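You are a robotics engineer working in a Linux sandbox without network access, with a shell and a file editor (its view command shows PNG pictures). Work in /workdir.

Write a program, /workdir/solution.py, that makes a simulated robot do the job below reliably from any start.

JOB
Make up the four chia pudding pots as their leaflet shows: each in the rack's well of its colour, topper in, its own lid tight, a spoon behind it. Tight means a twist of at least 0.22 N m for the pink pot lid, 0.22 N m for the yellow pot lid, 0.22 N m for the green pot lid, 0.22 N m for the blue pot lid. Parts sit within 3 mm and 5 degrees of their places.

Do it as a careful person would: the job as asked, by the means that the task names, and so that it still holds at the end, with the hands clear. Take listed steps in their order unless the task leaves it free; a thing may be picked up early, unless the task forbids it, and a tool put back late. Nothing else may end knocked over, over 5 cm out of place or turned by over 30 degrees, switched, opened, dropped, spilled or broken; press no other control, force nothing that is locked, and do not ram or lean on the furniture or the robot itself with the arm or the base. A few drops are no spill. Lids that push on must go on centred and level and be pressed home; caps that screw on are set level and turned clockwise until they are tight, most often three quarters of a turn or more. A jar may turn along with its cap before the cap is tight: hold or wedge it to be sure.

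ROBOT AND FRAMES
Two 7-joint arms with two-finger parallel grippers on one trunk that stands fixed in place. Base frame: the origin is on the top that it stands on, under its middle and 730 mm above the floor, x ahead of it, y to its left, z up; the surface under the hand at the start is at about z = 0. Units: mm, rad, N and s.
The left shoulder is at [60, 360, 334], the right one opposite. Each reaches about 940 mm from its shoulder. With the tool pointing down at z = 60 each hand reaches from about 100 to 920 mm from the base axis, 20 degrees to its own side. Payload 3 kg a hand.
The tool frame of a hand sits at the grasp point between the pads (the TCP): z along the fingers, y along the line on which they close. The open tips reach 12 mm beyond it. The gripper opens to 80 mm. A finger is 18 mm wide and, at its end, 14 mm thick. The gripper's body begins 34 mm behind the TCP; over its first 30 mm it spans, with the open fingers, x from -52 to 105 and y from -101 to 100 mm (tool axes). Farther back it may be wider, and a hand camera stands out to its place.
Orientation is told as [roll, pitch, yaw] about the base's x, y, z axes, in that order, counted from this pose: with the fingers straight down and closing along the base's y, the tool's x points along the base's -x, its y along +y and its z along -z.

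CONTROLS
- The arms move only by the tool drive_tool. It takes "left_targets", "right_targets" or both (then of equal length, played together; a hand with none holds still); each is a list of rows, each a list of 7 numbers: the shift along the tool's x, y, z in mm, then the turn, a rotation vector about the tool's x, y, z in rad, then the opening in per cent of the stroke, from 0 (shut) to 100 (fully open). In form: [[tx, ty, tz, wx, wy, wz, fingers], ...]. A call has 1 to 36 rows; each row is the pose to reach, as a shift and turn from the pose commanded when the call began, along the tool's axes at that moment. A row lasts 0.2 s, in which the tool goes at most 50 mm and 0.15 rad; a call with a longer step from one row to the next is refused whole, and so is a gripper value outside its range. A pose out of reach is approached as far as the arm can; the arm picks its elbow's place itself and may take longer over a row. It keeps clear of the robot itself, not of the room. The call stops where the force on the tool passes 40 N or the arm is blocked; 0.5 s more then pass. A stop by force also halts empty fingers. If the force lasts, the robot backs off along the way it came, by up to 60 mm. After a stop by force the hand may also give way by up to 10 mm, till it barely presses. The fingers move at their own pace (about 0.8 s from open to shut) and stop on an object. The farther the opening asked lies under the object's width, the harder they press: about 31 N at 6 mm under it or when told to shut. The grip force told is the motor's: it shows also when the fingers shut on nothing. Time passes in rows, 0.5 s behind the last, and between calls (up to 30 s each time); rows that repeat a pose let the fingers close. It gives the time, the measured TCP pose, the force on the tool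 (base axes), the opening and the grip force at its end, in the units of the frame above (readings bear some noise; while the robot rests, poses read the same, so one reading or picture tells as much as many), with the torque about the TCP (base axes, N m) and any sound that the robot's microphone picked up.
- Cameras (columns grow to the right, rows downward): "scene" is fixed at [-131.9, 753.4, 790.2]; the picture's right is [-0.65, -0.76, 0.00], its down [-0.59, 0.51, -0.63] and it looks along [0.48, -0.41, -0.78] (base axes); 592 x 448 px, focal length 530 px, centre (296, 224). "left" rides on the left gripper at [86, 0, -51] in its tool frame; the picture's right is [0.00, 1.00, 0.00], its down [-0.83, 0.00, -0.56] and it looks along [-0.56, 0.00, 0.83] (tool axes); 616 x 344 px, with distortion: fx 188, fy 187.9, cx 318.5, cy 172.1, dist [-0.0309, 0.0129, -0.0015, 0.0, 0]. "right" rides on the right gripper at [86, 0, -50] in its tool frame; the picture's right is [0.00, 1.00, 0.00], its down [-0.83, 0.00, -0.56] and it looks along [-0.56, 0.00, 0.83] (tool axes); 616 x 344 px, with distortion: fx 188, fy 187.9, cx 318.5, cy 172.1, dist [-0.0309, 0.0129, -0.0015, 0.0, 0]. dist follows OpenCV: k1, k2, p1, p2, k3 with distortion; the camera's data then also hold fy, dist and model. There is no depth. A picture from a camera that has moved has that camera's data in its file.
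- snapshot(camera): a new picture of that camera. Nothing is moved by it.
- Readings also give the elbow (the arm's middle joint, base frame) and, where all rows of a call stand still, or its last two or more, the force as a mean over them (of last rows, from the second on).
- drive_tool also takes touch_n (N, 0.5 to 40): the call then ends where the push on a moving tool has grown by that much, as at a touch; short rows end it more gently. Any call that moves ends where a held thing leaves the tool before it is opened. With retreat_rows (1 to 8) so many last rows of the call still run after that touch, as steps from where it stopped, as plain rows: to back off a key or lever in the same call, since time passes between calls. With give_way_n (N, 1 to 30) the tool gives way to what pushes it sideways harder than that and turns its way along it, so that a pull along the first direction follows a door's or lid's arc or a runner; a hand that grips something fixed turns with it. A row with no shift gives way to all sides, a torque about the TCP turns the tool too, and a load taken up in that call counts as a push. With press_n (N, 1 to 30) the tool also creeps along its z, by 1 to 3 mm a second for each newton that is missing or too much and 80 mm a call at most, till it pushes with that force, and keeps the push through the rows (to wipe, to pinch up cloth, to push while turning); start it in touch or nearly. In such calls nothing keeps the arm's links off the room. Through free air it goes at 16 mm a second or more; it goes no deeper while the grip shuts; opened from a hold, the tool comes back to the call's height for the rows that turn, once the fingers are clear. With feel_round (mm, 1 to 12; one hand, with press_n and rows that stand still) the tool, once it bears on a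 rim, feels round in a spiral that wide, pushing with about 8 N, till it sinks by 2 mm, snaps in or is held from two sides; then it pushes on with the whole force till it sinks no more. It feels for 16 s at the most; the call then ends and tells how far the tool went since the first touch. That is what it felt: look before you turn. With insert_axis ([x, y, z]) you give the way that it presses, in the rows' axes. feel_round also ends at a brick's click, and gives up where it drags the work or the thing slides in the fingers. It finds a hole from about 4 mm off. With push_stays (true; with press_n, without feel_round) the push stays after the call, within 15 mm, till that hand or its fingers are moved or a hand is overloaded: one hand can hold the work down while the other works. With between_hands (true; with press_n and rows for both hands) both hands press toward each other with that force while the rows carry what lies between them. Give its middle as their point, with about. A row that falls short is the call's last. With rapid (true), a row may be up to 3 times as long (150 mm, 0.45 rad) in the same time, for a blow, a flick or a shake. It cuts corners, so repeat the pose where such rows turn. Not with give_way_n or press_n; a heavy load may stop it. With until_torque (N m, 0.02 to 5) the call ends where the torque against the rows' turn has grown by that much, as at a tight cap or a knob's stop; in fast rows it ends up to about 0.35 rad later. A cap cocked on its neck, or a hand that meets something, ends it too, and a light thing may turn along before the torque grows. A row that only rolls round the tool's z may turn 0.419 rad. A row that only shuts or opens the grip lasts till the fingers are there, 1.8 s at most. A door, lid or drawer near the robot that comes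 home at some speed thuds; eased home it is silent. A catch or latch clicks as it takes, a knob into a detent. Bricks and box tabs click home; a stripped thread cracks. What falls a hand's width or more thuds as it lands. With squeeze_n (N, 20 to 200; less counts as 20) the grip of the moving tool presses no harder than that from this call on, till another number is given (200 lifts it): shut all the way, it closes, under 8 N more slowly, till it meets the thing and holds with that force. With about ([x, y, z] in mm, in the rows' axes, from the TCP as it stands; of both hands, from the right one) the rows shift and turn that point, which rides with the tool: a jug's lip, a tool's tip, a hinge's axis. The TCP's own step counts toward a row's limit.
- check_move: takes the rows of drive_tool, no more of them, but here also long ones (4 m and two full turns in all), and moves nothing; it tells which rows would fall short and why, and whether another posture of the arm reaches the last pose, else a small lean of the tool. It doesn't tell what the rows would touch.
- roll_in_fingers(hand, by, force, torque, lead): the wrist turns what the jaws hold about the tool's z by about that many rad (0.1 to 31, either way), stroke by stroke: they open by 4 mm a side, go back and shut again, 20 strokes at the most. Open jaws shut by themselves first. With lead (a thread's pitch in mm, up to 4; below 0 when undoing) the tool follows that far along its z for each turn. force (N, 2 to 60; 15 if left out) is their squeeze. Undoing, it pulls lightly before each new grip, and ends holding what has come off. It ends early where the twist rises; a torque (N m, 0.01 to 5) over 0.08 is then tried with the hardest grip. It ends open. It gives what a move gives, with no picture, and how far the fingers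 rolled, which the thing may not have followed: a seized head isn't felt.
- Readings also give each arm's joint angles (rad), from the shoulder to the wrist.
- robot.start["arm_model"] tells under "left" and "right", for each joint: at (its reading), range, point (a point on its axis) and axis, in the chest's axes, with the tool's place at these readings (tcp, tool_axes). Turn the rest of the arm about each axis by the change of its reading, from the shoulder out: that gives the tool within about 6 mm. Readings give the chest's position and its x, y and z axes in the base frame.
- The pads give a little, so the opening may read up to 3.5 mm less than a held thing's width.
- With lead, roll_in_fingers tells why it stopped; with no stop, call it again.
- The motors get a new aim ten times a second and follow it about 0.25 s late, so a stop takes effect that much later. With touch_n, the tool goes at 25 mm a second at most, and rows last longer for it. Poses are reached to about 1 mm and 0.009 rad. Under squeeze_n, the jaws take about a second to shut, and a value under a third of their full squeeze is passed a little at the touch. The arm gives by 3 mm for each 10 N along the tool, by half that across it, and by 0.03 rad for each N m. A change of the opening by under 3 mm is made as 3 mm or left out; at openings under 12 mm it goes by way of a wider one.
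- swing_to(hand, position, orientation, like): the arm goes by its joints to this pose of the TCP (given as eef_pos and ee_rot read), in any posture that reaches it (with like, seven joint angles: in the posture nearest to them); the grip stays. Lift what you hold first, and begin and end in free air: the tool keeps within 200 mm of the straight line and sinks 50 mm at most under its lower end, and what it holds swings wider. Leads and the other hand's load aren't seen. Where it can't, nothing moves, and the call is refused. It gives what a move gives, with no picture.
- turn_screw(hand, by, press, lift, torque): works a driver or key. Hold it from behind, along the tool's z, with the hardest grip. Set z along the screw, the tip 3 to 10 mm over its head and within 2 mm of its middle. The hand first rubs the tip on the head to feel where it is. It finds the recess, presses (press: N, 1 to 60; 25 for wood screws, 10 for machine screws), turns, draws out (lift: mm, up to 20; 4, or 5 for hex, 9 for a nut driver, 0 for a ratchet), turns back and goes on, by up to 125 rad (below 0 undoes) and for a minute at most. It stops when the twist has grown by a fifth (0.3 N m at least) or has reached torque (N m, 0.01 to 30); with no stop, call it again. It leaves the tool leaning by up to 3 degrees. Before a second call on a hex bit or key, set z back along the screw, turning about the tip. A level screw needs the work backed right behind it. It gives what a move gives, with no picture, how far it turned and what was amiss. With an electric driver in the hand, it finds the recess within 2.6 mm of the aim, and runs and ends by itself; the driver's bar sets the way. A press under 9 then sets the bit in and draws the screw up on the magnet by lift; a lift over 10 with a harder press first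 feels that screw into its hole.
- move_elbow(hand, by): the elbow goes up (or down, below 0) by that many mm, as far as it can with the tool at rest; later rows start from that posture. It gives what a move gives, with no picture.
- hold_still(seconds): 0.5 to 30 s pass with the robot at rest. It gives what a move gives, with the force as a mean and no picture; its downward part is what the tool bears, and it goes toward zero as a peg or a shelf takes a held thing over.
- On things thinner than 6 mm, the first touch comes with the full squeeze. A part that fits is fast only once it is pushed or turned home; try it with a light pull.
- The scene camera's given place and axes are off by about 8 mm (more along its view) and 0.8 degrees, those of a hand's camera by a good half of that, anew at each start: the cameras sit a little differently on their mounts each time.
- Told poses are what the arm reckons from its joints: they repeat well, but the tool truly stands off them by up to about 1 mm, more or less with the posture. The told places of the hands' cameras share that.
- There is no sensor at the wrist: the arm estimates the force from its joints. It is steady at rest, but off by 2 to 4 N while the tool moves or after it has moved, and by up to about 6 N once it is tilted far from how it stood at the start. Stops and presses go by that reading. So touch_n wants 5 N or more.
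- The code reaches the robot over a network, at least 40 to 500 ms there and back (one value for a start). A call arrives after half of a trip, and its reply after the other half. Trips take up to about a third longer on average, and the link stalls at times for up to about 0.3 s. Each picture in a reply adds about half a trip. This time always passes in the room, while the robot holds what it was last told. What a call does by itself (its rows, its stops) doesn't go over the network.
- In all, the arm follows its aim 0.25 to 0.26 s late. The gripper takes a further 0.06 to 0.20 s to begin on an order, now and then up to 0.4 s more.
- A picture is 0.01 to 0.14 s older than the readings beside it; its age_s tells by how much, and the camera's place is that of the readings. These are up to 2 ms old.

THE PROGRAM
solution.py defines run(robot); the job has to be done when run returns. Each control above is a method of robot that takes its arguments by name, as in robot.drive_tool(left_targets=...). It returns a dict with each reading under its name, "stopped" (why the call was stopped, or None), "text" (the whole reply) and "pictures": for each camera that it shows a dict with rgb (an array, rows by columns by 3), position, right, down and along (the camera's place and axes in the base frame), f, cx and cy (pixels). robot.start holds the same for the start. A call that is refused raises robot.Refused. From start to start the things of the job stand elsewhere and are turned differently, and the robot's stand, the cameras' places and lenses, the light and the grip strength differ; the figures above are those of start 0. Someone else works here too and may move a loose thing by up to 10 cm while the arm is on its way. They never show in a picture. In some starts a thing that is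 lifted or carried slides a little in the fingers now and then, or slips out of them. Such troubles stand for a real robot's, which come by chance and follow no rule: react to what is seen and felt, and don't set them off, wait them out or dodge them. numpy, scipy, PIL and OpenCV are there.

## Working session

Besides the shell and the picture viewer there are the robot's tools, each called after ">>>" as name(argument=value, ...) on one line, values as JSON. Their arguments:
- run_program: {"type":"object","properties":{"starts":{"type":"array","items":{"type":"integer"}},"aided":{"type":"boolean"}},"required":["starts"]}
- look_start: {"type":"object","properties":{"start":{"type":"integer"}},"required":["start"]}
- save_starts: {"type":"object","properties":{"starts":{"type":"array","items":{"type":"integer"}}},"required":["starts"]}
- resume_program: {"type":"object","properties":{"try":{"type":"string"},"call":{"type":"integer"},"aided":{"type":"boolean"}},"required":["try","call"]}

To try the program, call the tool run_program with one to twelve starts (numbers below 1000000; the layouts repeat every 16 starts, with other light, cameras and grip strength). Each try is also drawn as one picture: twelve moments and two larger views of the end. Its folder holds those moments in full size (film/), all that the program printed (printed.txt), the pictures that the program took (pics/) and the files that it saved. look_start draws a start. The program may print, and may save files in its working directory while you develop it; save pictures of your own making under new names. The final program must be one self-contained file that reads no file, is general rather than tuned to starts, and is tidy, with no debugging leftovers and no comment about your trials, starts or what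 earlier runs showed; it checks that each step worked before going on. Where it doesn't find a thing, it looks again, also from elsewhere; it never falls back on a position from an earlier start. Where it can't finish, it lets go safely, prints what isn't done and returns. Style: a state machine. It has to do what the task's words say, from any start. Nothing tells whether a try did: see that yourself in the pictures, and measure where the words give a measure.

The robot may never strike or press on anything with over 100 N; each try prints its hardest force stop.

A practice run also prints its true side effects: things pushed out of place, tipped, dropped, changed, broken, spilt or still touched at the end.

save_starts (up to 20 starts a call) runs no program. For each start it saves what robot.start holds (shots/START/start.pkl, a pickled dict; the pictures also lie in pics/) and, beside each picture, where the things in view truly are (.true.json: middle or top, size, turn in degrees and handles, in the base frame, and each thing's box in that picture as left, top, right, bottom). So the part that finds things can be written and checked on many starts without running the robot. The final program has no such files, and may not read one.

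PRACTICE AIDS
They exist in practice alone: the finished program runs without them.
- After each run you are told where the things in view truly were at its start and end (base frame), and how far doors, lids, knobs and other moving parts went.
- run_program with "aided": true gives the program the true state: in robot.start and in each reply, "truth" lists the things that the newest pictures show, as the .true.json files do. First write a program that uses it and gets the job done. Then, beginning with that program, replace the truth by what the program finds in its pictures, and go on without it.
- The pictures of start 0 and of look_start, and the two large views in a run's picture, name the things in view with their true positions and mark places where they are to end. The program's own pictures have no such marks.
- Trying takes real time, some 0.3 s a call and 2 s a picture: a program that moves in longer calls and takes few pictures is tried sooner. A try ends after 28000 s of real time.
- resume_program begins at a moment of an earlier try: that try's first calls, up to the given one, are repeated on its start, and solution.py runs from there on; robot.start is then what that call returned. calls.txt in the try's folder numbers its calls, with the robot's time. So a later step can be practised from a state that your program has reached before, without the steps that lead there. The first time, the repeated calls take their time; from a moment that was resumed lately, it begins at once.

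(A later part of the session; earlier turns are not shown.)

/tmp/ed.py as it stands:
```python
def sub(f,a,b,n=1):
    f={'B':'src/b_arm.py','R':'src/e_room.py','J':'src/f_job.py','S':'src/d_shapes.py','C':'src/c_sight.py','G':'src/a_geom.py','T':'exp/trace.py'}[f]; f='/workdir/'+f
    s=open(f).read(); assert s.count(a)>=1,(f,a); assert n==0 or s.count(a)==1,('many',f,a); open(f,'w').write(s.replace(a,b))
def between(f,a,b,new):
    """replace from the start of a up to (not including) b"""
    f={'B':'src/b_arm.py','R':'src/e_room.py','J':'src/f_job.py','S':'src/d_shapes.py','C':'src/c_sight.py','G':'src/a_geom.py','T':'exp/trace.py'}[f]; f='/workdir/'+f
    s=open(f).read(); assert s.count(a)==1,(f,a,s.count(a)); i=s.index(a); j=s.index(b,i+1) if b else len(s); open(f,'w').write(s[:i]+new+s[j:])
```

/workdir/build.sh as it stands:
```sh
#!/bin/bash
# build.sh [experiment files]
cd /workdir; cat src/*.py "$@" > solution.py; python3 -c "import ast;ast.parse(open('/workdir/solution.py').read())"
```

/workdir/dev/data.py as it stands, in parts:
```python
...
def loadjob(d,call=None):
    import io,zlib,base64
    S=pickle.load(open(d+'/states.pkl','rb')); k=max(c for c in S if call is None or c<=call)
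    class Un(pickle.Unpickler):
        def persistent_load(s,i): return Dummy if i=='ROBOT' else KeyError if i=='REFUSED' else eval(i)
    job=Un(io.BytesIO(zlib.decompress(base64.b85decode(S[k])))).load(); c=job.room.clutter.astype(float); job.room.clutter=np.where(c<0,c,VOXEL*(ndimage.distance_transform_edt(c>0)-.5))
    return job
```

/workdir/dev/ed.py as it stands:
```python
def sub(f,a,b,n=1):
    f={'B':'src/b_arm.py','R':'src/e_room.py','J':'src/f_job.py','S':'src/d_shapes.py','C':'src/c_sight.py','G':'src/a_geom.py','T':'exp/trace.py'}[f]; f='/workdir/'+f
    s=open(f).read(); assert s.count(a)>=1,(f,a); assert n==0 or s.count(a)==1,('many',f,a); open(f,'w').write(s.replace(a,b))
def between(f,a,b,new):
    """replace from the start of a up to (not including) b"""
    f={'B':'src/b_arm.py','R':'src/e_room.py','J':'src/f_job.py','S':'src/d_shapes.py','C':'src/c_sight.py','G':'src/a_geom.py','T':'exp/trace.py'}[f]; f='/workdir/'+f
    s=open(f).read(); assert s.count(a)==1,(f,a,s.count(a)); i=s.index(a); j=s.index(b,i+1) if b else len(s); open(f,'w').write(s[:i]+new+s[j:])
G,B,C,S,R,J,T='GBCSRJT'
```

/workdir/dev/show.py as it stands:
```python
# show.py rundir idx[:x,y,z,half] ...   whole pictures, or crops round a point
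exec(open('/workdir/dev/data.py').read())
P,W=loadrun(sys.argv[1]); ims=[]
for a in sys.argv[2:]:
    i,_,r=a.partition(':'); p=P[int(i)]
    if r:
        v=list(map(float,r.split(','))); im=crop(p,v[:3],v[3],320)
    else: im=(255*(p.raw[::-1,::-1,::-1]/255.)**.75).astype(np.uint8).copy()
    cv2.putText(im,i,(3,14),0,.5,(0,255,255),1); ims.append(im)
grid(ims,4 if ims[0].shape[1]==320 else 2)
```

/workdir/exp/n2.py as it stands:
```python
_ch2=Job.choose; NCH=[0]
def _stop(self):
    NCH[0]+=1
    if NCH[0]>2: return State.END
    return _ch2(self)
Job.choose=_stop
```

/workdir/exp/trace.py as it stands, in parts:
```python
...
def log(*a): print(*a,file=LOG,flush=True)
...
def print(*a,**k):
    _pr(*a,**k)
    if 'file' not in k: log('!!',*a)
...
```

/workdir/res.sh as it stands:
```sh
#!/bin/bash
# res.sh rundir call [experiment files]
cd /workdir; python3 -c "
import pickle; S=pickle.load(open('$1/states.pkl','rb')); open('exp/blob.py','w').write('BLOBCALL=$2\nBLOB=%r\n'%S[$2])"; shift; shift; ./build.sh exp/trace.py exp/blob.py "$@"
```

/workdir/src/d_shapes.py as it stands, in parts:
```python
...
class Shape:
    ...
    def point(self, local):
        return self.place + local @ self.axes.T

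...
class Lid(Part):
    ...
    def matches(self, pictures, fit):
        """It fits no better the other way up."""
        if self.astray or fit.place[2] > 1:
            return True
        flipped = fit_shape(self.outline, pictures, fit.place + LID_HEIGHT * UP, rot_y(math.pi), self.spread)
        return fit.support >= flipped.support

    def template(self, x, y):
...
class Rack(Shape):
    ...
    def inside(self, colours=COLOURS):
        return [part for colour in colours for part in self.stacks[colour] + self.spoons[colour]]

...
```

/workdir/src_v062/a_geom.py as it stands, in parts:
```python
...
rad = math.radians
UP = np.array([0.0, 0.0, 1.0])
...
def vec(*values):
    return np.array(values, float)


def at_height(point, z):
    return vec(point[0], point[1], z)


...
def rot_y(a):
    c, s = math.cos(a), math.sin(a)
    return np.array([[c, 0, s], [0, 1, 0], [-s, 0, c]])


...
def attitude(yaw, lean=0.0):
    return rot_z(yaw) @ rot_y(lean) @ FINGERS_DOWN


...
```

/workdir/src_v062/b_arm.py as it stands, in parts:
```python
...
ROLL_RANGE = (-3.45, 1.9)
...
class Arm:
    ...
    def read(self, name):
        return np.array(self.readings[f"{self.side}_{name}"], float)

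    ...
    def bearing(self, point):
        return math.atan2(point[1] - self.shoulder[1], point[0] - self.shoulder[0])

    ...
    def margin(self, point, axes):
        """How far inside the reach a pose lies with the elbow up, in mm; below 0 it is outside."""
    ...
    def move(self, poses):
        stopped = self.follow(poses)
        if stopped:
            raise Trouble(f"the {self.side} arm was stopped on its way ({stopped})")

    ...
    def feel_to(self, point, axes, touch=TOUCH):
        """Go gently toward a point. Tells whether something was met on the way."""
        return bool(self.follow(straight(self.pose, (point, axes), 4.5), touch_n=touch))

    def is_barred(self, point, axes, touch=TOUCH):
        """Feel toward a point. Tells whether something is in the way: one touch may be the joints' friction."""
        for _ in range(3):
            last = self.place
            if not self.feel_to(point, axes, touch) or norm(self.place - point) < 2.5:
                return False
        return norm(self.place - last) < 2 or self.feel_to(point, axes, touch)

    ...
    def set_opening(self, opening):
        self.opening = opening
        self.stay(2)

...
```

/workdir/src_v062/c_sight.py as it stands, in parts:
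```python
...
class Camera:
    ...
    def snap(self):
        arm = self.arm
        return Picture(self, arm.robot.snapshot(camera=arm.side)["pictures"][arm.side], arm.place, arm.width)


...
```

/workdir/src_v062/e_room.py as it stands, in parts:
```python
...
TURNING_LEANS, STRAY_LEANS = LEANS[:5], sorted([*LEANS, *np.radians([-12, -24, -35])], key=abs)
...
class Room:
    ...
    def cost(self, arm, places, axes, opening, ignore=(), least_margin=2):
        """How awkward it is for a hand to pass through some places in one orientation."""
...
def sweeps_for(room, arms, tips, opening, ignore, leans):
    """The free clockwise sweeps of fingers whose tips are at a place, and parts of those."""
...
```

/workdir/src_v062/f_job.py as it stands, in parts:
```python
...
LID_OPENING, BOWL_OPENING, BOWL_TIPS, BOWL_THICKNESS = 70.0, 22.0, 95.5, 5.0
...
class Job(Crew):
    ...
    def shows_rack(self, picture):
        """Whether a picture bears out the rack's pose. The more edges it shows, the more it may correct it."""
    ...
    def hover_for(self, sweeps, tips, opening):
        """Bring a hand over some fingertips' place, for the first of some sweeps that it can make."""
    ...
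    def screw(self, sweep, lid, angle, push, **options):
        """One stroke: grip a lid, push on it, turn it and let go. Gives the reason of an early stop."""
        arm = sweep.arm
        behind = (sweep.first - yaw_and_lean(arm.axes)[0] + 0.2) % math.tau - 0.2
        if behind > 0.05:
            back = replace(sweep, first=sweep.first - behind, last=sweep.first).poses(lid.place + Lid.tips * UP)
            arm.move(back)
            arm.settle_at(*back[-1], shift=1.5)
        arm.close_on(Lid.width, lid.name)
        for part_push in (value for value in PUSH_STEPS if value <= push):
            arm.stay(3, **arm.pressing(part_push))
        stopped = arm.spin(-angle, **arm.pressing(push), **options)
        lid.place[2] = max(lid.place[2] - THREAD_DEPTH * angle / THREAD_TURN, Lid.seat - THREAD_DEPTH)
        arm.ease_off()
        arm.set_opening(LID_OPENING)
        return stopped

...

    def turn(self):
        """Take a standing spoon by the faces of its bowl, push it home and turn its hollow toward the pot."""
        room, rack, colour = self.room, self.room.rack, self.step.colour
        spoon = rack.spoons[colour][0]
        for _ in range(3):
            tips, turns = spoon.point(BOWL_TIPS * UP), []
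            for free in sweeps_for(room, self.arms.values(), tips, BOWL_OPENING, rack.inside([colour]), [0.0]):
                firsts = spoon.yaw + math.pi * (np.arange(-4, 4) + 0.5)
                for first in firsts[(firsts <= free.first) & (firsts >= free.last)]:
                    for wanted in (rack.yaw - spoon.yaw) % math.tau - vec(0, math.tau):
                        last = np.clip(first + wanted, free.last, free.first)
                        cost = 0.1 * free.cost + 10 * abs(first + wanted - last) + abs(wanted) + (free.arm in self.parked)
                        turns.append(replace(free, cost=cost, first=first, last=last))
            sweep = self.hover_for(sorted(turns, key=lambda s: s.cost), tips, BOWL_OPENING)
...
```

View /workdir/runs/062_start1066/film.png

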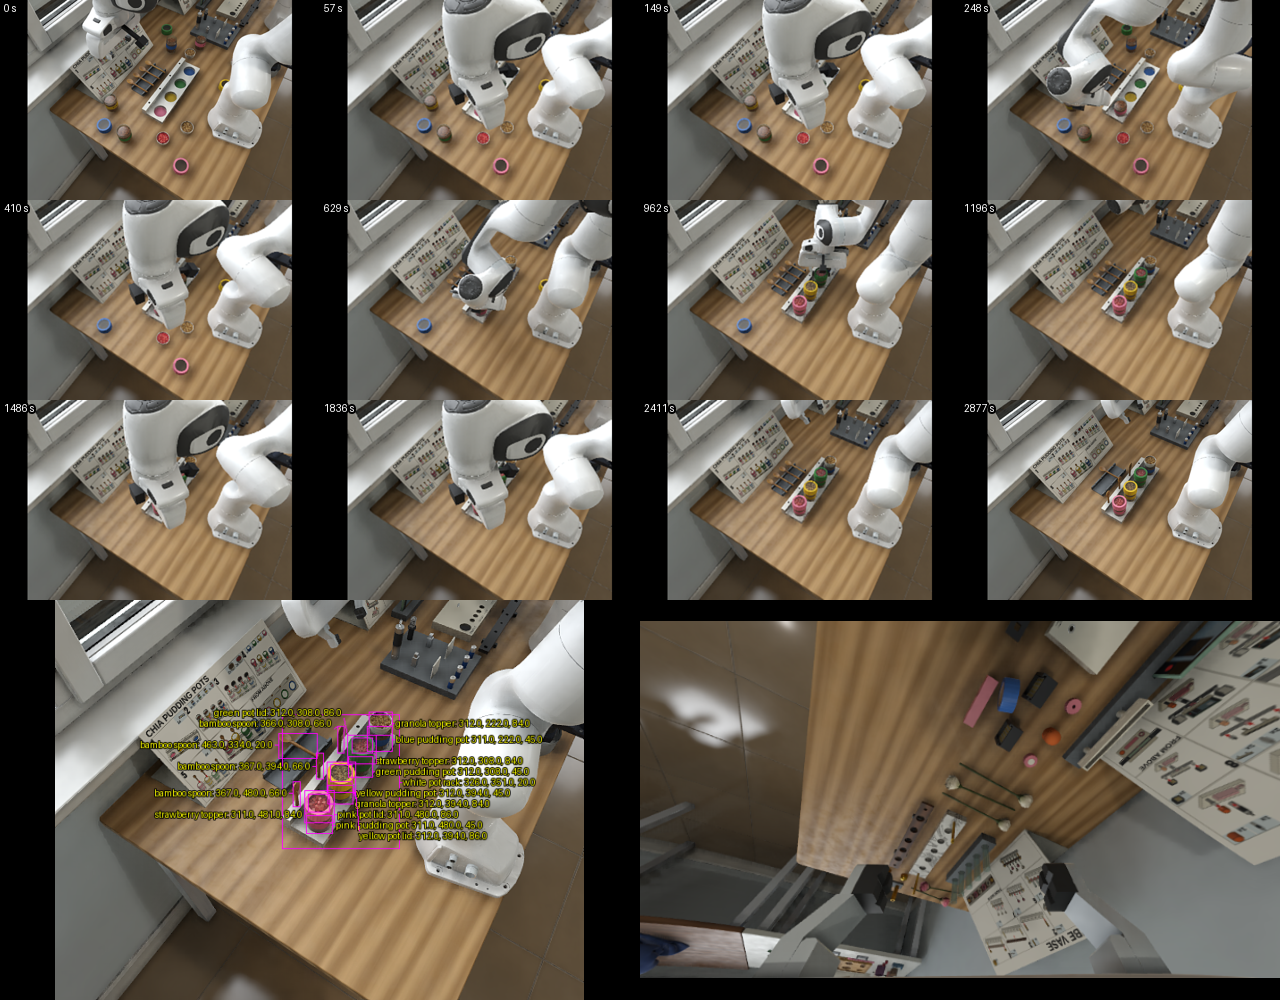

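```bash
cd /workdir && sed -n '/^== hand_over/,/^#592/p' runs/062_start1066/log.txt | grep -v check | cut -c1-190; grep -n "^#15[3-9]\|^#16[0-2]" runs/062_start1066/log.txt | cut -c1-150;  python3 dev/show.py runs/062_start1066 73 72 24 25
```

```text
== hand_over 
#558 l28 t1170 [460.  109.2 318.2] [-90.  -49.8] F [ 0.9  1.8 -0.9] Mz -0.06 w58.1
#559 pic 72
   fit blue lid [460.5 115.  325.7] d [ 0.5 -0.5  4. ] tilt 128.5 sup 0.87 n 54
   fit blue lid [460.5 115.1 325.7] d [ 0.5 -3.1  8.2] tilt 128.5 sup 0.87 n 54
   fit blue lid [460.  120.9 313.4] d [0. 0. 0.] tilt 122.8 sup 0.00 n 0
   fit blue lid [460.  123.6 309.2] d [0. 0. 0.] tilt 122.8 sup 0.00 n 0
   measure_load [-2.   0.5 -9.4] lean -88.2
#560 l7 t1173 [460.7   5.6 347.6] [-89.8 -88.4] F [0.9 0.  0.6] Mz 0.05 w58.1 [ 0.3 -0.1  0.1  2.5  1.9  1.3 -2.5]
#561 l2 t1174 [458.5   4.3 347. ] [-89.9 -87.9] F [1.5 0.  0. ] Mz -0.06 w58.1 [ 0.3 -0.1  0.1  2.5  1.9  1.3 -2.5]
#562 l2 t1175 [459.9   4.2 346.9] [-90.5 -88.6] F [-0.2 -0.2  1.8] Mz 0.12 w58.1 [ 0.3 -0.1  0.1  2.5  1.9  1.3 -2.5]
#564 r36 t1184 [ 483.1 -205.4  354.7] [ 71.3 -43.7] F [ 0.2 -0.4  4.1] Mz 0.15 w80.1
#565 r7 t1186 [ 461.6 -114.3  348.3] [ 89.8 -49.7] F [0.6 0.2 3.7] Mz 0.30 w80.1
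#566 move_elbow t1188 [0.716, -0.363, -0.36, 2.536, 0.967, 0.857, -1.84] [48.8, -407.8, 657.0] None
#567 r22 t1193 [459.7 -48.3 348.7] [148.1 -90.3] F [ 1.7 -1.5  3.5] Mz 0.60 w80.1 [ 0.8 -0.1 -0.5  2.5  1.8  1.3 -0.9]
#568 r11 t1196 [460.9  -4.9 349.6] [137.  -90.3] F [ 0.9 -2.3  2.6] Mz 0.47 w80.1 touch_n=7.0 [ 0.9 -0.1 -0.5  2.5  1.9  1.3 -0.9]
#569 r2 t1198 [461.   -5.2 349.2] [-27.8  89.5] F [ 0.9 -2.   3.7] Mz 0.56 w58.1 [ 0.9 -0.1 -0.5  2.5  1.9  1.3 -0.9]
#570 l2 t1199 [459.8   4.  346.7] [-90.4 -88.6] F [0.4 0.3 0.6] Mz 0.05 w80.1 [ 0.3 -0.1  0.1  2.5  1.9  1.3 -2.5]
#571 l10 t1202 [459.5 110.1 320.6] [-90.  -50.1] F [ 0.5  0.9 -0.1] Mz -0.03 w80.1
#573 l36 t1210 [282.7 612.9 392.1] [41.4 -6.4] F [1.8 2.2 0.3] Mz -0.12 w80.1
#574 l7 t1212 [220.4 637.5 400.8] [60.   0.1] F [0.6 0.1 0.6] Mz -0.09 w80.1
#575 r20 t1217 [460.   -3.8 349.4] [ 90.1 -50.1] F [-0.9 -1.4  1.6] Mz 0.18 w58.1
== lay_down 
#578 r15 t1222 [210.6  91.3  47.7] [69.9  0.1] F [ 0.6 -1.3  1.3] Mz 0.04 w58.1
#579 r8 t1224 [210.7  91.   19.3] [69.9  0.1] F [0.  1.6 1. ] Mz 0.14 w58.1 touch_n=7.0 STOP stopped in row 8 (right hand): the force on the tool changed by as much as was asked; the command
#580 r2 t1225 [210.4  91.   19.2] [69.9  0.1] F [1.6 0.6 4.9] Mz 0.09 w58.1 touch_n=7.0
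#581 r2 t1227 [210.   90.7  19. ] [69.9  0.1] F [-0.4  1.1  0.3] Mz 0.09 w70.0
#582 r3 t1228 [210.4  90.   72.2] [69.9  0.1] F [-1.9 -0.2  1.1] Mz 0.05 w70.0
#583 pic 73
   fit blue lid [244.1 118.9   0. ] d [-1.9  0.8  0. ] tilt 0.0 sup 0.12 n 18
   fit blue lid [228.2 106.    0. ] d [ 0.2 -0.1  0. ] tilt 0.0 sup 0.02 n 3
   fit blue lid [229.3  56.5   0. ] d [-0.7 -1.6  0. ] tilt 0.0 sup 0.03 n 4
   fit blue lid [167.9 109.1   0. ] d [-2.1 -1.   0. ] tilt 0.0 sup 0.01 n 2
   fit blue lid [171.3 131.3   0. ] d [-0.7  1.2  0. ] tilt 0.0 sup 0.05 n 6
   fit blue lid [197.9 130.3   0. ] d [-0.1  0.2  0. ] tilt 0.0 sup 0.01 n 1
   fit blue lid [250.   84.1   0. ] d [0. 0. 0.] tilt 0.0 sup 0.00 n 0
   fit blue lid [208.1  91.1   0. ] d [-1.9  1.   0. ] tilt 0.0 sup 0.01 n 1
== stand_up 
== make_room 
STATE 583
== fetch blue lid on
#585 r36 t1238 [ 321.8 -582.6  358.7] [-40.4   0.1] F [0.5 0.  1.3] Mz -0.09 w70.0
#586 r8 t1240 [ 219.5 -636.2  399.6] [-60.2  -0.2] F [-1.2  0.2  0.1] Mz -0.02 w70.0 ['SOUND', 'thud']
#587 move_elbow t1242 [-0.696, -0.806, -0.271, 2.58, -0.204, 1.353, 0.208] [-87.2, -266.1, 610.1] None
#589 l23 t1248 [215.   82.5 112.9] [-60.   8.] F [0.6 0.7 0.8] Mz -0.06 w80.1
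#590 move_elbow t1250 [0.122, -0.216, 1.04, 2.88, 0.386, 0.548, -0.253] [25.0, 292.8, 652.1] None
   approach left blue lid [210.   90.1   0. ] cost 6 yaw 300 lean 8 hold None+0 tilt 0
#592 pic 74
210:#153 pic 23
212:#154 l4 t318 [471.  134.2 157.5] [0.2 8. ] F [0.1 0.8 0.1] Mz 0.10 w72.1
213:#155 l16 t322 [462.4 135.2  92.8] [0.2 8. ] F [-0.2  0.5  1.5] Mz 0.02 w72.1 touch_n=9
214:#156 l8 t324 [462.1 134.7  63.6] [-0.3  8.1] F [1.3 0.8 0.9] Mz -0.01 w72.1 touch_n=7.0
215:#157 l2 t326 [462.1 134.7  63.6] [-0.2  8.1] F [1.3 0.7 0.8] Mz -0.01 w0.0
218:#158 l2 t327 [462.1 134.7  63.6] [-0.2  8.1] F [1.2 0.8 0.8] Mz 0.00 w12.1
219:#159 l3 t329 [461.9 134.  108.2] [-0.2  8.1] F [ 0.6  1.7 -1.4] Mz -0.07 w12.1
222:#161 l25 t335 [220.1 635.7 402.3] [59.9 -0.3] F [ 1.2 -0.3  0.1] Mz -0.01 w12.1
```

View /workdir/v/a.png

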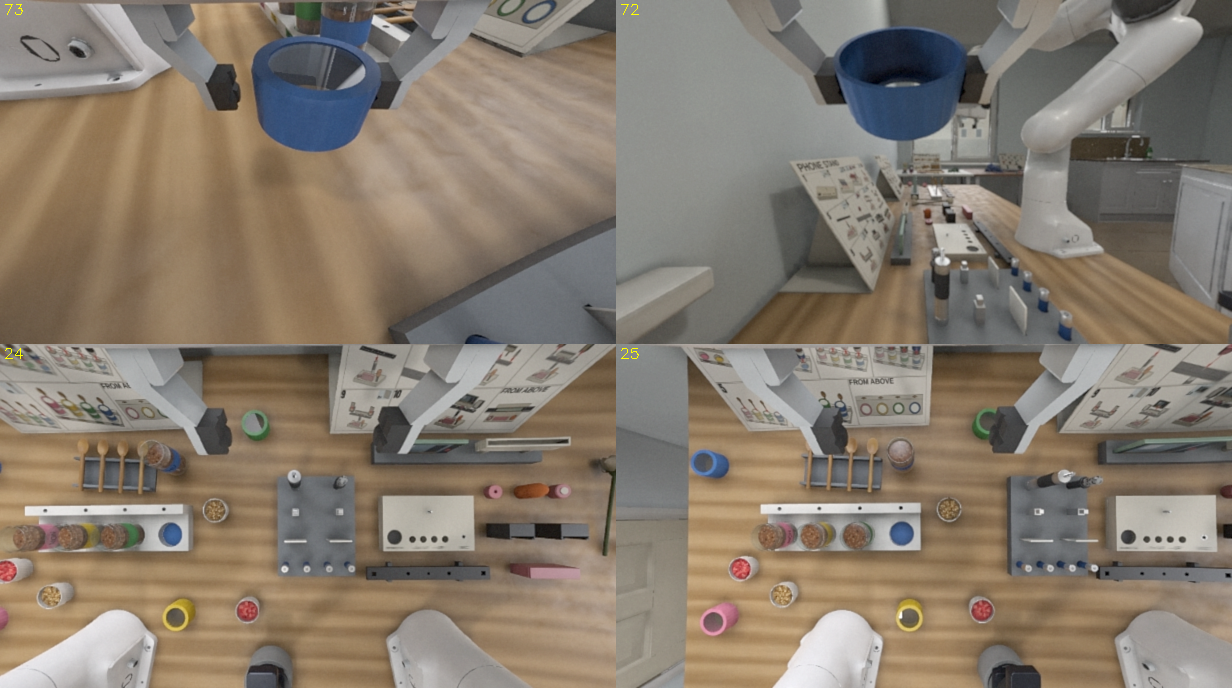

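```bash
cd /workdir && cat > dev/t_flip.py <<'EOF'
import re,glob,sys,numpy as np
rows=[]
for d in sorted(sum((glob.glob(a) for a in sys.argv[1:]),[])):
    L=[l for l in open(d+'/log.txt') if ' lid [' in l and l.startswith('   fit')]
    last=None
    for l in L:
        m=re.match(r'   fit (\w+) lid \[(.*?)\] d .* tilt ([\d.]+) sup ([\d.]+) n (\d+)',l); p=np.array(m[2].split(),float); r=(m[1],p,float(m[3]),float(m[4]),int(m[5]))
        if r[2]==180 and last and last[2]==0 and np.hypot(*(p-last[1])[:2])<6: rows.append((d[5:],r[0],last[1][:2].round(),last[3],r[3],last[4],r[4]))
        last=r
for key,name in ((lambda r:r[3]-r[4],'sup diff'),(lambda r:r[5]/max(r[6],1),'count ratio')):
    rows.sort(key=key); print(name,len(rows))
    for r in rows[:9]: print('  ',*r)
EOF
python3 dev/t_flip.py 'runs/062*' 'runs/058*'; sed -n '/^#493/,/find_astray/p' runs/062_start1066/log.txt | grep "fit blue lid" | tail -12;  grep "fit .* lid" runs/058_start1063/log.txt | head -12
```

```text
sup diff 142
   062_start1066 blue [393. 641.] 0.42 0.63 188 224
   062_start1066 blue [393. 641.] 0.41 0.6 297 359
   058_start1063 green [ 433. -219.] 0.44 0.6 248 264
   058_start1063 green [ 433. -219.] 0.43 0.56 349 374
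   058_start1063 green [ 433. -219.] 0.45 0.58 183 193
   062_start1065 pink [176. 628.] 0.66 0.75 591 514
   062_start1066 pink [118. 634.] 0.73 0.8 541 450
   062_start1070 pink [140. 665.] 0.74 0.79 573 457
   062_start1072 pink [100. 503.] 0.69 0.74 538 446
count ratio 142
   062_start1066 blue [393. 641.] 0.41 0.6 297 359
   062_start1066 blue [393. 641.] 0.42 0.63 188 224
   058_start1063 green [ 433. -219.] 0.43 0.56 349 374
   058_start1063 green [ 433. -219.] 0.44 0.6 248 264
   058_start1063 green [ 433. -219.] 0.45 0.58 183 193
   062_start1065 pink [176. 628.] 0.66 0.75 591 514
   062_start1065 pink [176. 628.] 0.69 0.73 847 706
   062_start1066 pink [118. 634.] 0.73 0.8 541 450
   062_start1072 pink [100. 503.] 0.69 0.74 538 446
   fit blue lid [310.8 221.9  77. ] d [0. 0. 0.] tilt 0.0 sup 0.00 n 0
   fit blue lid [393.4 640.6   0. ] d [1.4 0.6 0. ] tilt 0.0 sup 0.42 n 188
   fit blue lid [393.5 641.8  27.5] d [0.2 1.2 0. ] tilt 180.0 sup 0.63 n 224
   fit blue lid [393.2 640.6   0. ] d [1.2 0.6 0. ] tilt 0.0 sup 0.40 n 283
   fit blue lid [393.1 640.8   0. ] d [1.1 0.8 0. ] tilt 0.0 sup 0.41 n 297
   fit blue lid [393.6 641.9  27.5] d [0.5 1.1 0. ] tilt 180.0 sup 0.60 n 359
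   fit green lid [ 432.6 -219.2    0. ] d [0.6 0.8 0. ] tilt 0.0 sup 0.45 n 184
   fit green lid [ 432.6 -219.3    0. ] d [0.1 0.2 0. ] tilt 0.0 sup 0.45 n 183
   fit green lid [ 432.9 -220.1   27.5] d [ 0.3 -0.9  0. ] tilt 180.0 sup 0.58 n 193
   fit green lid [ 432.9 -220.1   27.5] d [ 0.3 -0.8  0. ] tilt 180.0 sup 0.59 n 196
   fit green lid [ 432.7 -219.1    0. ] d [0.7 0.9 0. ] tilt 0.0 sup 0.44 n 248
   fit green lid [ 432.7 -219.1    0. ] d [0.2 0.4 0. ] tilt 0.0 sup 0.44 n 248
   fit green lid [ 433.  -220.    27.5] d [ 0.3 -0.9  0. ] tilt 180.0 sup 0.60 n 264
   fit green lid [ 432.9 -220.    27.5] d [ 0.2 -1.   0. ] tilt 180.0 sup 0.59 n 261
   fit green lid [ 432.6 -219.3    0. ] d [0.6 0.7 0. ] tilt 0.0 sup 0.43 n 350
   fit green lid [ 432.6 -219.3    0. ] d [0.1 0.1 0. ] tilt 0.0 sup 0.43 n 349
   fit green lid [ 432.9 -220.4   27.5] d [ 0.3 -1.1  0. ] tilt 180.0 sup 0.56 n 374
   fit green lid [ 432.9 -220.4   27.5] d [ 0.3 -1.1  0. ] tilt 180.0 sup 0.56 n 370
```

```bash
cd /workdir && cat > /tmp/t.py <<'EOF'
exec(open('/workdir/dev/data.py').read())
np.set_printoptions(precision=1,suppress=True,linewidth=200)
job=loadjob('runs/062_start1065',690); room=job.room; rack=room.rack; sp=rack.spoons['yellow'][0]; tips=sp.point(BOWL_TIPS*UP); print(tips,np.degrees(sp.yaw))
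for arm in job.arms.values():
    yaws = arm.bearing(tips) + arm.outward * np.arange(*ROLL_RANGE, rad(20))
    print(arm.side,np.degrees(yaws).round())
    for lean in (0,):
      for up in (0,20,45): print(up,np.array([arm.margin(tips+(12+up)*UP,attitude(y,rad(lean))) for y in yaws]).round())
      print(np.array([room.cost(arm,[tips+(12+up)*UP for up in (0,20,45)],attitude(y,rad(lean)),BOWL_OPENING,rack.inside(['yellow']),6) for y in yaws]).round())
for s in sweeps_for(room,job.arms.values(),tips,BOWL_OPENING,rack.inside(['yellow']),[0.0]): print(s.arm.side,np.degrees([s.first,s.last]),s.cost)
EOF
python3 /tmp/t.py; sed -n '/^STATE 586/,/^!!/p' runs/062_start1065/log.txt | cut -c1-260 | head
```

```text
[358.7 392.7 101.5] 169.5524916099363
right [266. 246. 226. 206. 186. 166. 146. 126. 106.  86.  66.  46.  26.   6. -14. -34.]
0 [-17. -17. -17. -17. -17. -17. -17. -17. -17. -17. -17. -17. -17. -17. -17. -17.]
20 [-17. -17. -17. -17. -17. -17. -17. -17. -17. -17. -17. -17. -17. -17. -17. -17.]
45 [-17. -17. -17. -17. -17. -17. -17. -17. -17. -17. -17. -17. -17. -17. -17. -17.]
[inf inf inf inf inf inf inf inf inf inf inf inf inf inf inf inf]
left [-191. -171. -151. -131. -111.  -91.  -71.  -51.  -31.  -11.    9.   29.   49.   69.   89.  109.]
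0 [0. 4. 4. 4. 4. 4. 4. 4. 4. 4. 4. 4. 4. 4. 4. 4.]
20 [0. 4. 4. 4. 4. 4. 4. 4. 4. 4. 4. 4. 4. 4. 4. 4.]
45 [0. 6. 6. 6. 6. 6. 6. 6. 6. 6. 6. 6. 6. 6. 6. 6.]
[inf inf inf inf inf inf inf inf inf inf inf inf inf inf inf inf]
STATE 586
== turn spoon facing the yellow pot
!! spoon facing the yellow pot: no hand can turn it
```

```bash
cd /workdir && cat > /tmp/e1.py <<'EOF'
exec(open('/workdir/dev/ed.py').read())
sub(S,'''        return fit.support >= flipped.support
''','''        return fit.count > 1.04 * flipped.count
''')
between(J,'''            tips, turns = spoon.point(BOWL_TIPS * UP), []''','''            arm = sweep.arm
            picture = arm.camera.snap()
            if not self.shows_rack(picture):''','''            tips = spoon.point(BOWL_TIPS * UP)
            sweep = self.hover_for(self.turns_for(spoon), tips, BOWL_OPENING)
''')
sub(J,'''    def turn(self):
        """Take a standing spoon''','''    def turns_for(self, spoon):
        """The sweeps, best first, that begin with the pads on a bowl's faces and turn it toward its pot."""
        rack, turns = self.room.rack, []
        firsts = spoon.yaw + math.pi * (np.arange(-4, 4) + 0.5)
        angles = (rack.yaw - spoon.yaw) % math.tau - vec(0, math.tau)
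        for free in sweeps_for(self.room, self.arms.values(), spoon.point(BOWL_TIPS * UP), BOWL_OPENING,
                               rack.inside([self.step.colour]), TURNING_LEANS[:3]):
            for first, angle in product(firsts[(firsts <= free.first) & (firsts >= free.last)], angles):
                last = np.clip(first + angle, free.last, free.first)
                cost = 0.1 * free.cost + 10 * abs(first + angle - last) + abs(angle) + 25 * free.lean
                turns.append(replace(free, cost=cost + (free.arm in self.parked), first=first, last=last))
        return sorted(turns, key=lambda sweep: sweep.cost)

    def turn(self):
        """Take a standing spoon''')
sub(J,'''        room, rack, colour = self.room, self.room.rack, self.step.colour
        spoon = rack.spoons[colour][0]''','''        rack, colour = self.room.rack, self.step.colour
        spoon = rack.spoons[colour][0]''')
EOF
python3 /tmp/e1.py;  ./res.sh runs/062_start1065 586 exp/n2.py && echo ok
```

```text
ok
```

>>> resume_program(try="062_start1065", call=586)

```text
start 1065: the program ran to its end; ended at 1202 s after 48 calls; force stops 0; side effects: none; picture: runs/063_start1065/film.png
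truly, at the start (base frame, mm): white pot rack middle [323.0, 350.0, 20.0], turned -90.0 degrees; pink pudding pot middle [393.0, 56.0, 39.0], turned -93.0 degrees; bamboo spoon middle [467.0, 410.0, 20.0], turned 90.0 degrees; yellow pudding pot middle [473.0, 572.0, 39.0], turned -122.0 degrees; granola topper middle [161.0, 510.0, 13.0], turned -113.0 degrees; bamboo spoon middle [467.0, 364.0, 20.0], turned 90.0 degrees; green pudding pot middle [327.0, 662.0, 39.0], turned -92.0 degrees; strawberry topper middle [321.0, 572.0, 13.0], turned -73.0 degrees; bamboo spoon middle [467.0, 318.0, 20.0], turned 90.0 degrees; blue pudding pot middle [492.0, 148.0, 39.0], turned -75.0 degrees; granola topper middle [332.0, 136.0, 13.0], turned -86.0 degrees; bamboo spoon middle [467.0, 272.0, 20.0], turned 90.0 degrees; pink pot lid middle [177.0, 628.0, 14.0], turned 97.0 degrees; yellow pot lid middle [184.0, 216.0, 14.0], turned -72.0 degrees; green pot lid middle [555.0, 43.0, 14.0], turned -69.0 degrees; blue pot lid middle [482.0, 669.0, 14.0], turned -71.0 degrees
truly, at the end (base frame, mm): white pot rack middle [319.0, 349.0, 20.0], turned -89.0 degrees; pink pudding pot middle [303.0, 479.0, 45.0], turned -81.0 degrees; strawberry topper middle [306.0, 307.0, 84.0], turned 116.0 degrees; bamboo spoon middle [359.0, 478.0, 66.0], turned 91.0 degrees; yellow pudding pot middle [305.0, 392.0, 45.0], turned 51.0 degrees; granola topper middle [306.0, 220.0, 84.0], turned 86.0 degrees; bamboo spoon middle [360.0, 392.0, 66.0], turned 91.0 degrees; green pudding pot middle [305.0, 307.0, 45.0], turned 70.0 degrees; strawberry topper middle [303.0, 479.0, 84.0], turned -161.0 degrees; bamboo spoon middle [467.0, 318.0, 20.0], turned 90.0 degrees; blue pudding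 pot middle [306.0, 220.0, 45.0], turned 112.0 degrees; granola topper middle [304.0, 393.0, 84.0], turned -33.0 degrees; bamboo spoon middle [361.0, 307.0, 66.0], turned -110.0 degrees; pink pot lid middle [303.0, 479.0, 86.0], turned -89.0 degrees; yellow pot lid middle [305.0, 392.0, 86.0], turned -86.0 degrees; green pot lid middle [305.0, 307.0, 86.0], turned 176.0 degrees
```

```bash
cd /workdir && grep -v "check\|fit " runs/063_start1065/log.txt | cut -c1-140 | sed -n '1,32p'
```

```text
STATE 586
== turn spoon facing the yellow pot
#588 l36 t1113 [366.7 392.9 294.9] [26.  -4.3] F [ 2.1  0.1 -2.3] Mz 0.08 w21.8
#589 l13 t1116 [359.6 393.1 159.3] [79.9  8. ] F [ 1.   0.4 -0.4] Mz 0.10 w21.8
#590 move_elbow t1119 [2.663, 0.41, -2.738, 2.976, 0.49, 0.646, 0.876] [25.1, 305.2, 654.1] None
   hover_for left lean 8 80 -> -81
#591 pic 0
#592 l2 t1120 [360.3 392.5 142.8] [79.9  7.8] F [ 2.4 -1.   0. ] Mz 0.33 w21.8
#593 l2 t1121 [359.2 393.3 142.8] [79.4  8.3] F [ 1.4 -1.8 -0.2] Mz 0.16 w21.8
#594 l2 t1122 [360.2 392.9 142.7] [80.1  8. ] F [ 2.3 -0.1  0.6] Mz 0.09 w21.8
#595 l8 t1124 [359.6 392.7 115.2] [79.9  8.2] F [1.5 1.  1.1] Mz 0.09 w21.8 touch_n=7.0
#596 l2 t1126 [359.3 392.9 115.1] [80.  8.] F [0.4 2.3 0.8] Mz 0.16 w4.9
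#597 l26 t1132 [359.8 392.6 115.2] [-81.2   7.9] F [1.1 0.1 1.1] Mz -0.01 w4.9
#598 l2 t1133 [359.8 392.5 115.2] [-81.2   8. ] F [ 0.3 -0.2  0.7] Mz -0.01 w21.9
#599 l3 t1134 [359.6 392.6 159.4] [-81.4   7.9] F [-0.2  0.7  0. ] Mz 0.04 w21.9
#601 l36 t1143 [359.6 392.9 160.3] [75.7 15.1] F [2.6 0.5 0.7] Mz -0.01 w21.9
#602 l7 t1145 [359.7 393.3 160.3] [98.5 15.9] F [ 1.  -0.2 -0.4] Mz 0.08 w21.9
#603 move_elbow t1147 [2.491, 0.436, -2.609, 2.967, 0.791, 0.731, 0.913] [30.1, 285.1, 649.9] None
   hover_for left lean 16 98 -> 91
#604 pic 1
#605 l2 t1148 [359.8 392.  143.1] [98.6 16. ] F [2.4 0.1 1.1] Mz 0.29 w21.9
#606 l2 t1149 [359.8 393.5 143.3] [98.  15.9] F [2.8 0.1 0.6] Mz 0.24 w21.9
#607 l2 t1150 [359.5 392.4 143.9] [98.5 15.9] F [ 2.8 -0.1  0.2] Mz 0.23 w21.9
#608 l8 t1152 [359.9 393.2 115.6] [98.6 15.9] F [ 3.7 -1.   1.1] Mz 0.08 w21.9 touch_n=7.0
#609 l2 t1153 [360.2 393.2 115.6] [98.5 15.9] F [ 4.6 -1.1  1.3] Mz 0.10 w4.9
#610 l10 t1156 [360.  392.7 116.1] [90.7 16.1] F [2.7 2.1 0.7] Mz 0.09 w4.9
#611 l2 t1157 [358.9 393.2 115.8] [90.7 16.3] F [ 0.7 -0.8  0.2] Mz 0.23 w21.9
#612 l3 t1158 [358.7 393.  160.6] [90.6 16.3] F [2.5 0.  1.6] Mz -0.02 w21.9
STATE 612
== fetch spoon behind the green pot
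#614 l26 t1166 [504.1 272.2 102.5] [-0.  36.1] F [-0.9 -0.5  1.5] Mz 0.06 w80.1
#615 move_elbow t1167 [2.838, -0.492, -2.667, 2.075, -0.106, 1.25, 0.262] [275.1, 388.1, 578.0] None
```

```bash
cd /workdir && cat > exp/e42.py <<'EOF'
def experiment(job):
    arm=job.arms['right']; arm.readings=job.arms['right'].robot.start if False else arm.readings
    p,a=arm.pose
    arm.camera.snap()
    arm.set_opening(0); arm.camera.snap()
    arm.is_barred(at_height(p,17),a)
    arm.set_opening(70); arm.camera.snap()
    arm.move([(at_height(p,39),a),(p,a)]); arm.camera.snap()
EOF
./res.sh runs/062_start1066 583 exp/e42.py
```

```text
(no output)
```

>>> resume_program(try="062_start1066", call=583)

```text
start 1066: the program ran to its end; ended at 1239 s after 8 calls; force stops 0; side effects: cp lid3 is still touched; picture: runs/064_start1066/film.png
truly, at the start (base frame, mm): white pot rack middle [323.0, 350.0, 20.0], turned -90.0 degrees; pink pudding pot middle [345.0, 40.0, 39.0], turned -95.0 degrees; strawberry topper middle [141.0, 47.0, 13.0], turned 139.0 degrees; bamboo spoon middle [468.0, 425.0, 20.0], turned 86.0 degrees; yellow pudding pot middle [500.0, 568.0, 39.0], turned -99.0 degrees; granola topper middle [174.0, 485.0, 13.0], turned -77.0 degrees; bamboo spoon middle [465.0, 379.0, 20.0], turned 86.0 degrees; green pudding pot middle [365.0, 651.0, 39.0], turned -70.0 degrees; strawberry topper middle [232.0, 578.0, 13.0], turned -88.0 degrees; bamboo spoon middle [463.0, 334.0, 20.0], turned 86.0 degrees; blue pudding pot middle [462.0, 134.0, 39.0], turned -60.0 degrees; granola topper middle [361.0, 118.0, 13.0], turned -88.0 degrees; bamboo spoon middle [460.0, 288.0, 20.0], turned 86.0 degrees; pink pot lid middle [117.0, 635.0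, 14.0], turned -112.0 degrees; yellow pot lid middle [127.0, 205.0, 14.0], turned -118.0 degrees; green pot lid middle [554.0, 29.0, 14.0], turned -93.0 degrees
truly, at the end (base frame, mm): white pot rack middle [326.0, 350.0, 20.0], turned -90.0 degrees; pink pudding pot middle [311.0, 480.0, 45.0], turned -73.0 degrees; strawberry topper middle [312.0, 308.0, 84.0], turned 78.0 degrees; bamboo spoon middle [468.0, 425.0, 20.0], turned 86.0 degrees; yellow pudding pot middle [311.0, 394.0, 45.0], turned 50.0 degrees; granola topper middle [311.0, 222.0, 84.0], turned 147.0 degrees; bamboo spoon middle [465.0, 379.0, 20.0], turned 86.0 degrees; green pudding pot middle [311.0, 308.0, 45.0], turned 130.0 degrees; bamboo spoon middle [463.0, 334.0, 20.0], turned 86.0 degrees; blue pudding pot middle [311.0, 222.0, 45.0], turned 121.0 degrees; granola topper middle [311.0, 394.0, 84.0], turned -89.0 degrees; bamboo spoon middle [460.0, 288.0, 20.0], turned 86.0 degrees; pink pot lid middle [311.0, 480.0, 86.0], turned 39.0 degrees; green pot lid middle [311.0, 308.0, 86.0], turned 180.0 degrees; blue pot lid middle [215.0, 87.0, 69.0], turned 61.0 degrees; blue battery middle [240.0, -37.0, 29.0], turned -90.0 degrees
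```

```bash
cd /workdir && cut -c1-140 runs/064_start1066/log.txt; python3 dev/show.py runs/064_start1066 0 1 2 3
```

```text
#584 pic 0
#585 r2 t1231 [210.2  90.   71.6] [69.9  0.1] F [-2.  -0.3  1.2] Mz 0.05 w58.1
#586 pic 1
#587 r14 t1235 [210.2  90.1  19.2] [69.9  0.1] F [-0.5 -0.8  2.7] Mz 0.12 w58.1 touch_n=7.0 STOP stopped in row 14 (right hand): the force o
#588 r2 t1236 [210.2  90.1  19.2] [69.9  0.1] F [-0.5 -1.   1.9] Mz 0.11 w70.0
#589 pic 2
#590 r3 t1238 [210.2  89.9  72.3] [69.9  0.1] F [-1.6 -1.  -0.5] Mz -0.04 w70.0
#591 pic 3
```

View /workdir/v/a.png

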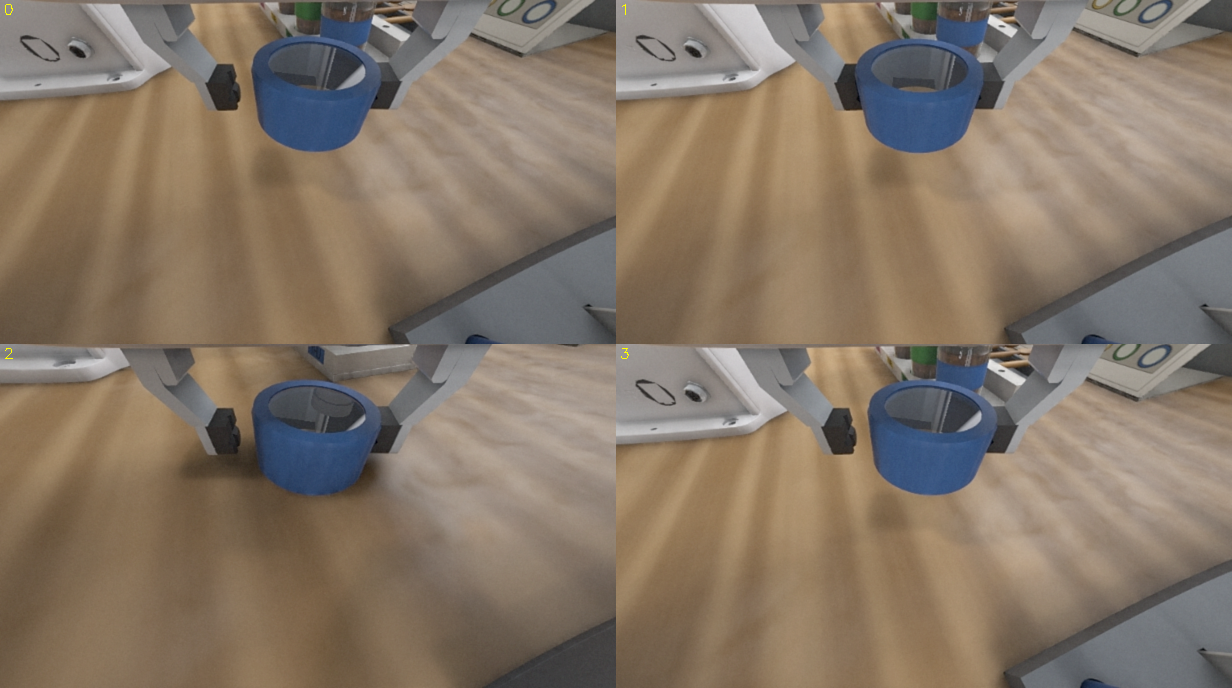

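```bash
cd /workdir && cat > exp/e42.py <<'EOF'
def experiment(job):
    arm=job.arms['right']
    p,a=arm.pose
    arm.feel_to(at_height(p,14),a,12); arm.camera.snap()
    arm.move([(at_height(p,39),a),(p,a)]); arm.camera.snap()
    arm.feel_to(at_height(p,17),a,12)
    arm.move([(at_height(p,17),a@rot_y(.2)),(at_height(p,17),a)]); arm.camera.snap()
    arm.move([(at_height(p,39),a),(p,a)]); arm.camera.snap()
EOF
./res.sh runs/062_start1066 583 exp/e42.py
```

```text
(no output)
```

>>> resume_program(try="062_start1066", call=583)

```text
start 1066: the program ran to its end; ended at 1242 s after 9 calls; force stops 0; side effects: none; picture: runs/065_start1066/film.png
truly, at the start (base frame, mm): white pot rack middle [323.0, 350.0, 20.0], turned -90.0 degrees; pink pudding pot middle [345.0, 40.0, 39.0], turned -95.0 degrees; strawberry topper middle [141.0, 47.0, 13.0], turned 139.0 degrees; bamboo spoon middle [468.0, 425.0, 20.0], turned 86.0 degrees; yellow pudding pot middle [500.0, 568.0, 39.0], turned -99.0 degrees; granola topper middle [174.0, 485.0, 13.0], turned -77.0 degrees; bamboo spoon middle [465.0, 379.0, 20.0], turned 86.0 degrees; green pudding pot middle [365.0, 651.0, 39.0], turned -70.0 degrees; strawberry topper middle [232.0, 578.0, 13.0], turned -88.0 degrees; bamboo spoon middle [463.0, 334.0, 20.0], turned 86.0 degrees; blue pudding pot middle [462.0, 134.0, 39.0], turned -60.0 degrees; granola topper middle [361.0, 118.0, 13.0], turned -88.0 degrees; bamboo spoon middle [460.0, 288.0, 20.0], turned 86.0 degrees; pink pot lid middle [117.0, 635.0, 14.0], turned -112.0 degrees; yellow pot lid middle [127.0, 205.0, 14.0], turned -118.0 degrees; green pot lid middle [554.0, 29.0, 14.0], turned -93.0 degrees
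truly, at the end (base frame, mm): white pot rack middle [326.0, 350.0, 20.0], turned -90.0 degrees; pink pudding pot middle [311.0, 480.0, 45.0], turned -73.0 degrees; strawberry topper middle [312.0, 308.0, 84.0], turned 78.0 degrees; bamboo spoon middle [468.0, 425.0, 20.0], turned 86.0 degrees; yellow pudding pot middle [311.0, 394.0, 45.0], turned 50.0 degrees; granola topper middle [311.0, 222.0, 84.0], turned 147.0 degrees; bamboo spoon middle [465.0, 379.0, 20.0], turned 86.0 degrees; green pudding pot middle [311.0, 308.0, 45.0], turned 130.0 degrees; strawberry topper middle [311.0, 480.0, 84.0], turned 164.0 degrees; bamboo spoon middle [463.0, 334.0, 20.0], turned 86.0 degrees; blue pudding pot middle [311.0, 222.0, 45.0], turned 121.0 degrees; bamboo spoon middle [460.0, 288.0, 20.0], turned 86.0 degrees; pink pot lid middle [311.0, 480.0, 86.0], turned 39.0 degrees; yellow pot lid middle [311.0, 394.0, 86.0], turned 103.0 degrees; green pot lid middle [311.0, 308.0, 86.0], turned 180.0 degrees; blue pot lid middle [214.0, 87.0, 14.0], turned 61.0 degrees
```

```bash
cd /workdir && cut -c1-140 runs/065_start1066/log.txt; python3 dev/show.py runs/065_start1066 0 1 2 3
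```

```text
#584 r14 t1232 [210.5  90.1  19. ] [69.9  0.1] F [ 1.1 -1.5  2.4] Mz -0.08 w70.0 touch_n=12 STOP stopped in row 14 (right hand): the force o
#585 pic 0
#586 r3 t1234 [209.8  90.   72.7] [69.9  0.1] F [-0.3  0.   0.1] Mz -0.05 w70.0
#587 pic 1
#588 r14 t1238 [210.2  90.2  16.6] [69.9  0.1] F [-0.7  0.5 -1.2] Mz 0.07 w70.0 touch_n=12
#589 r5 t1240 [210.8  89.9  17.4] [69.9  0.2] F [0.3 0.4 2.2] Mz -0.02 w70.0
#590 pic 2
#591 r3 t1241 [210.5  89.6  71.3] [69.9  0.2] F [-0.5  0.4  2.4] Mz -0.06 w70.0
#592 pic 3
```

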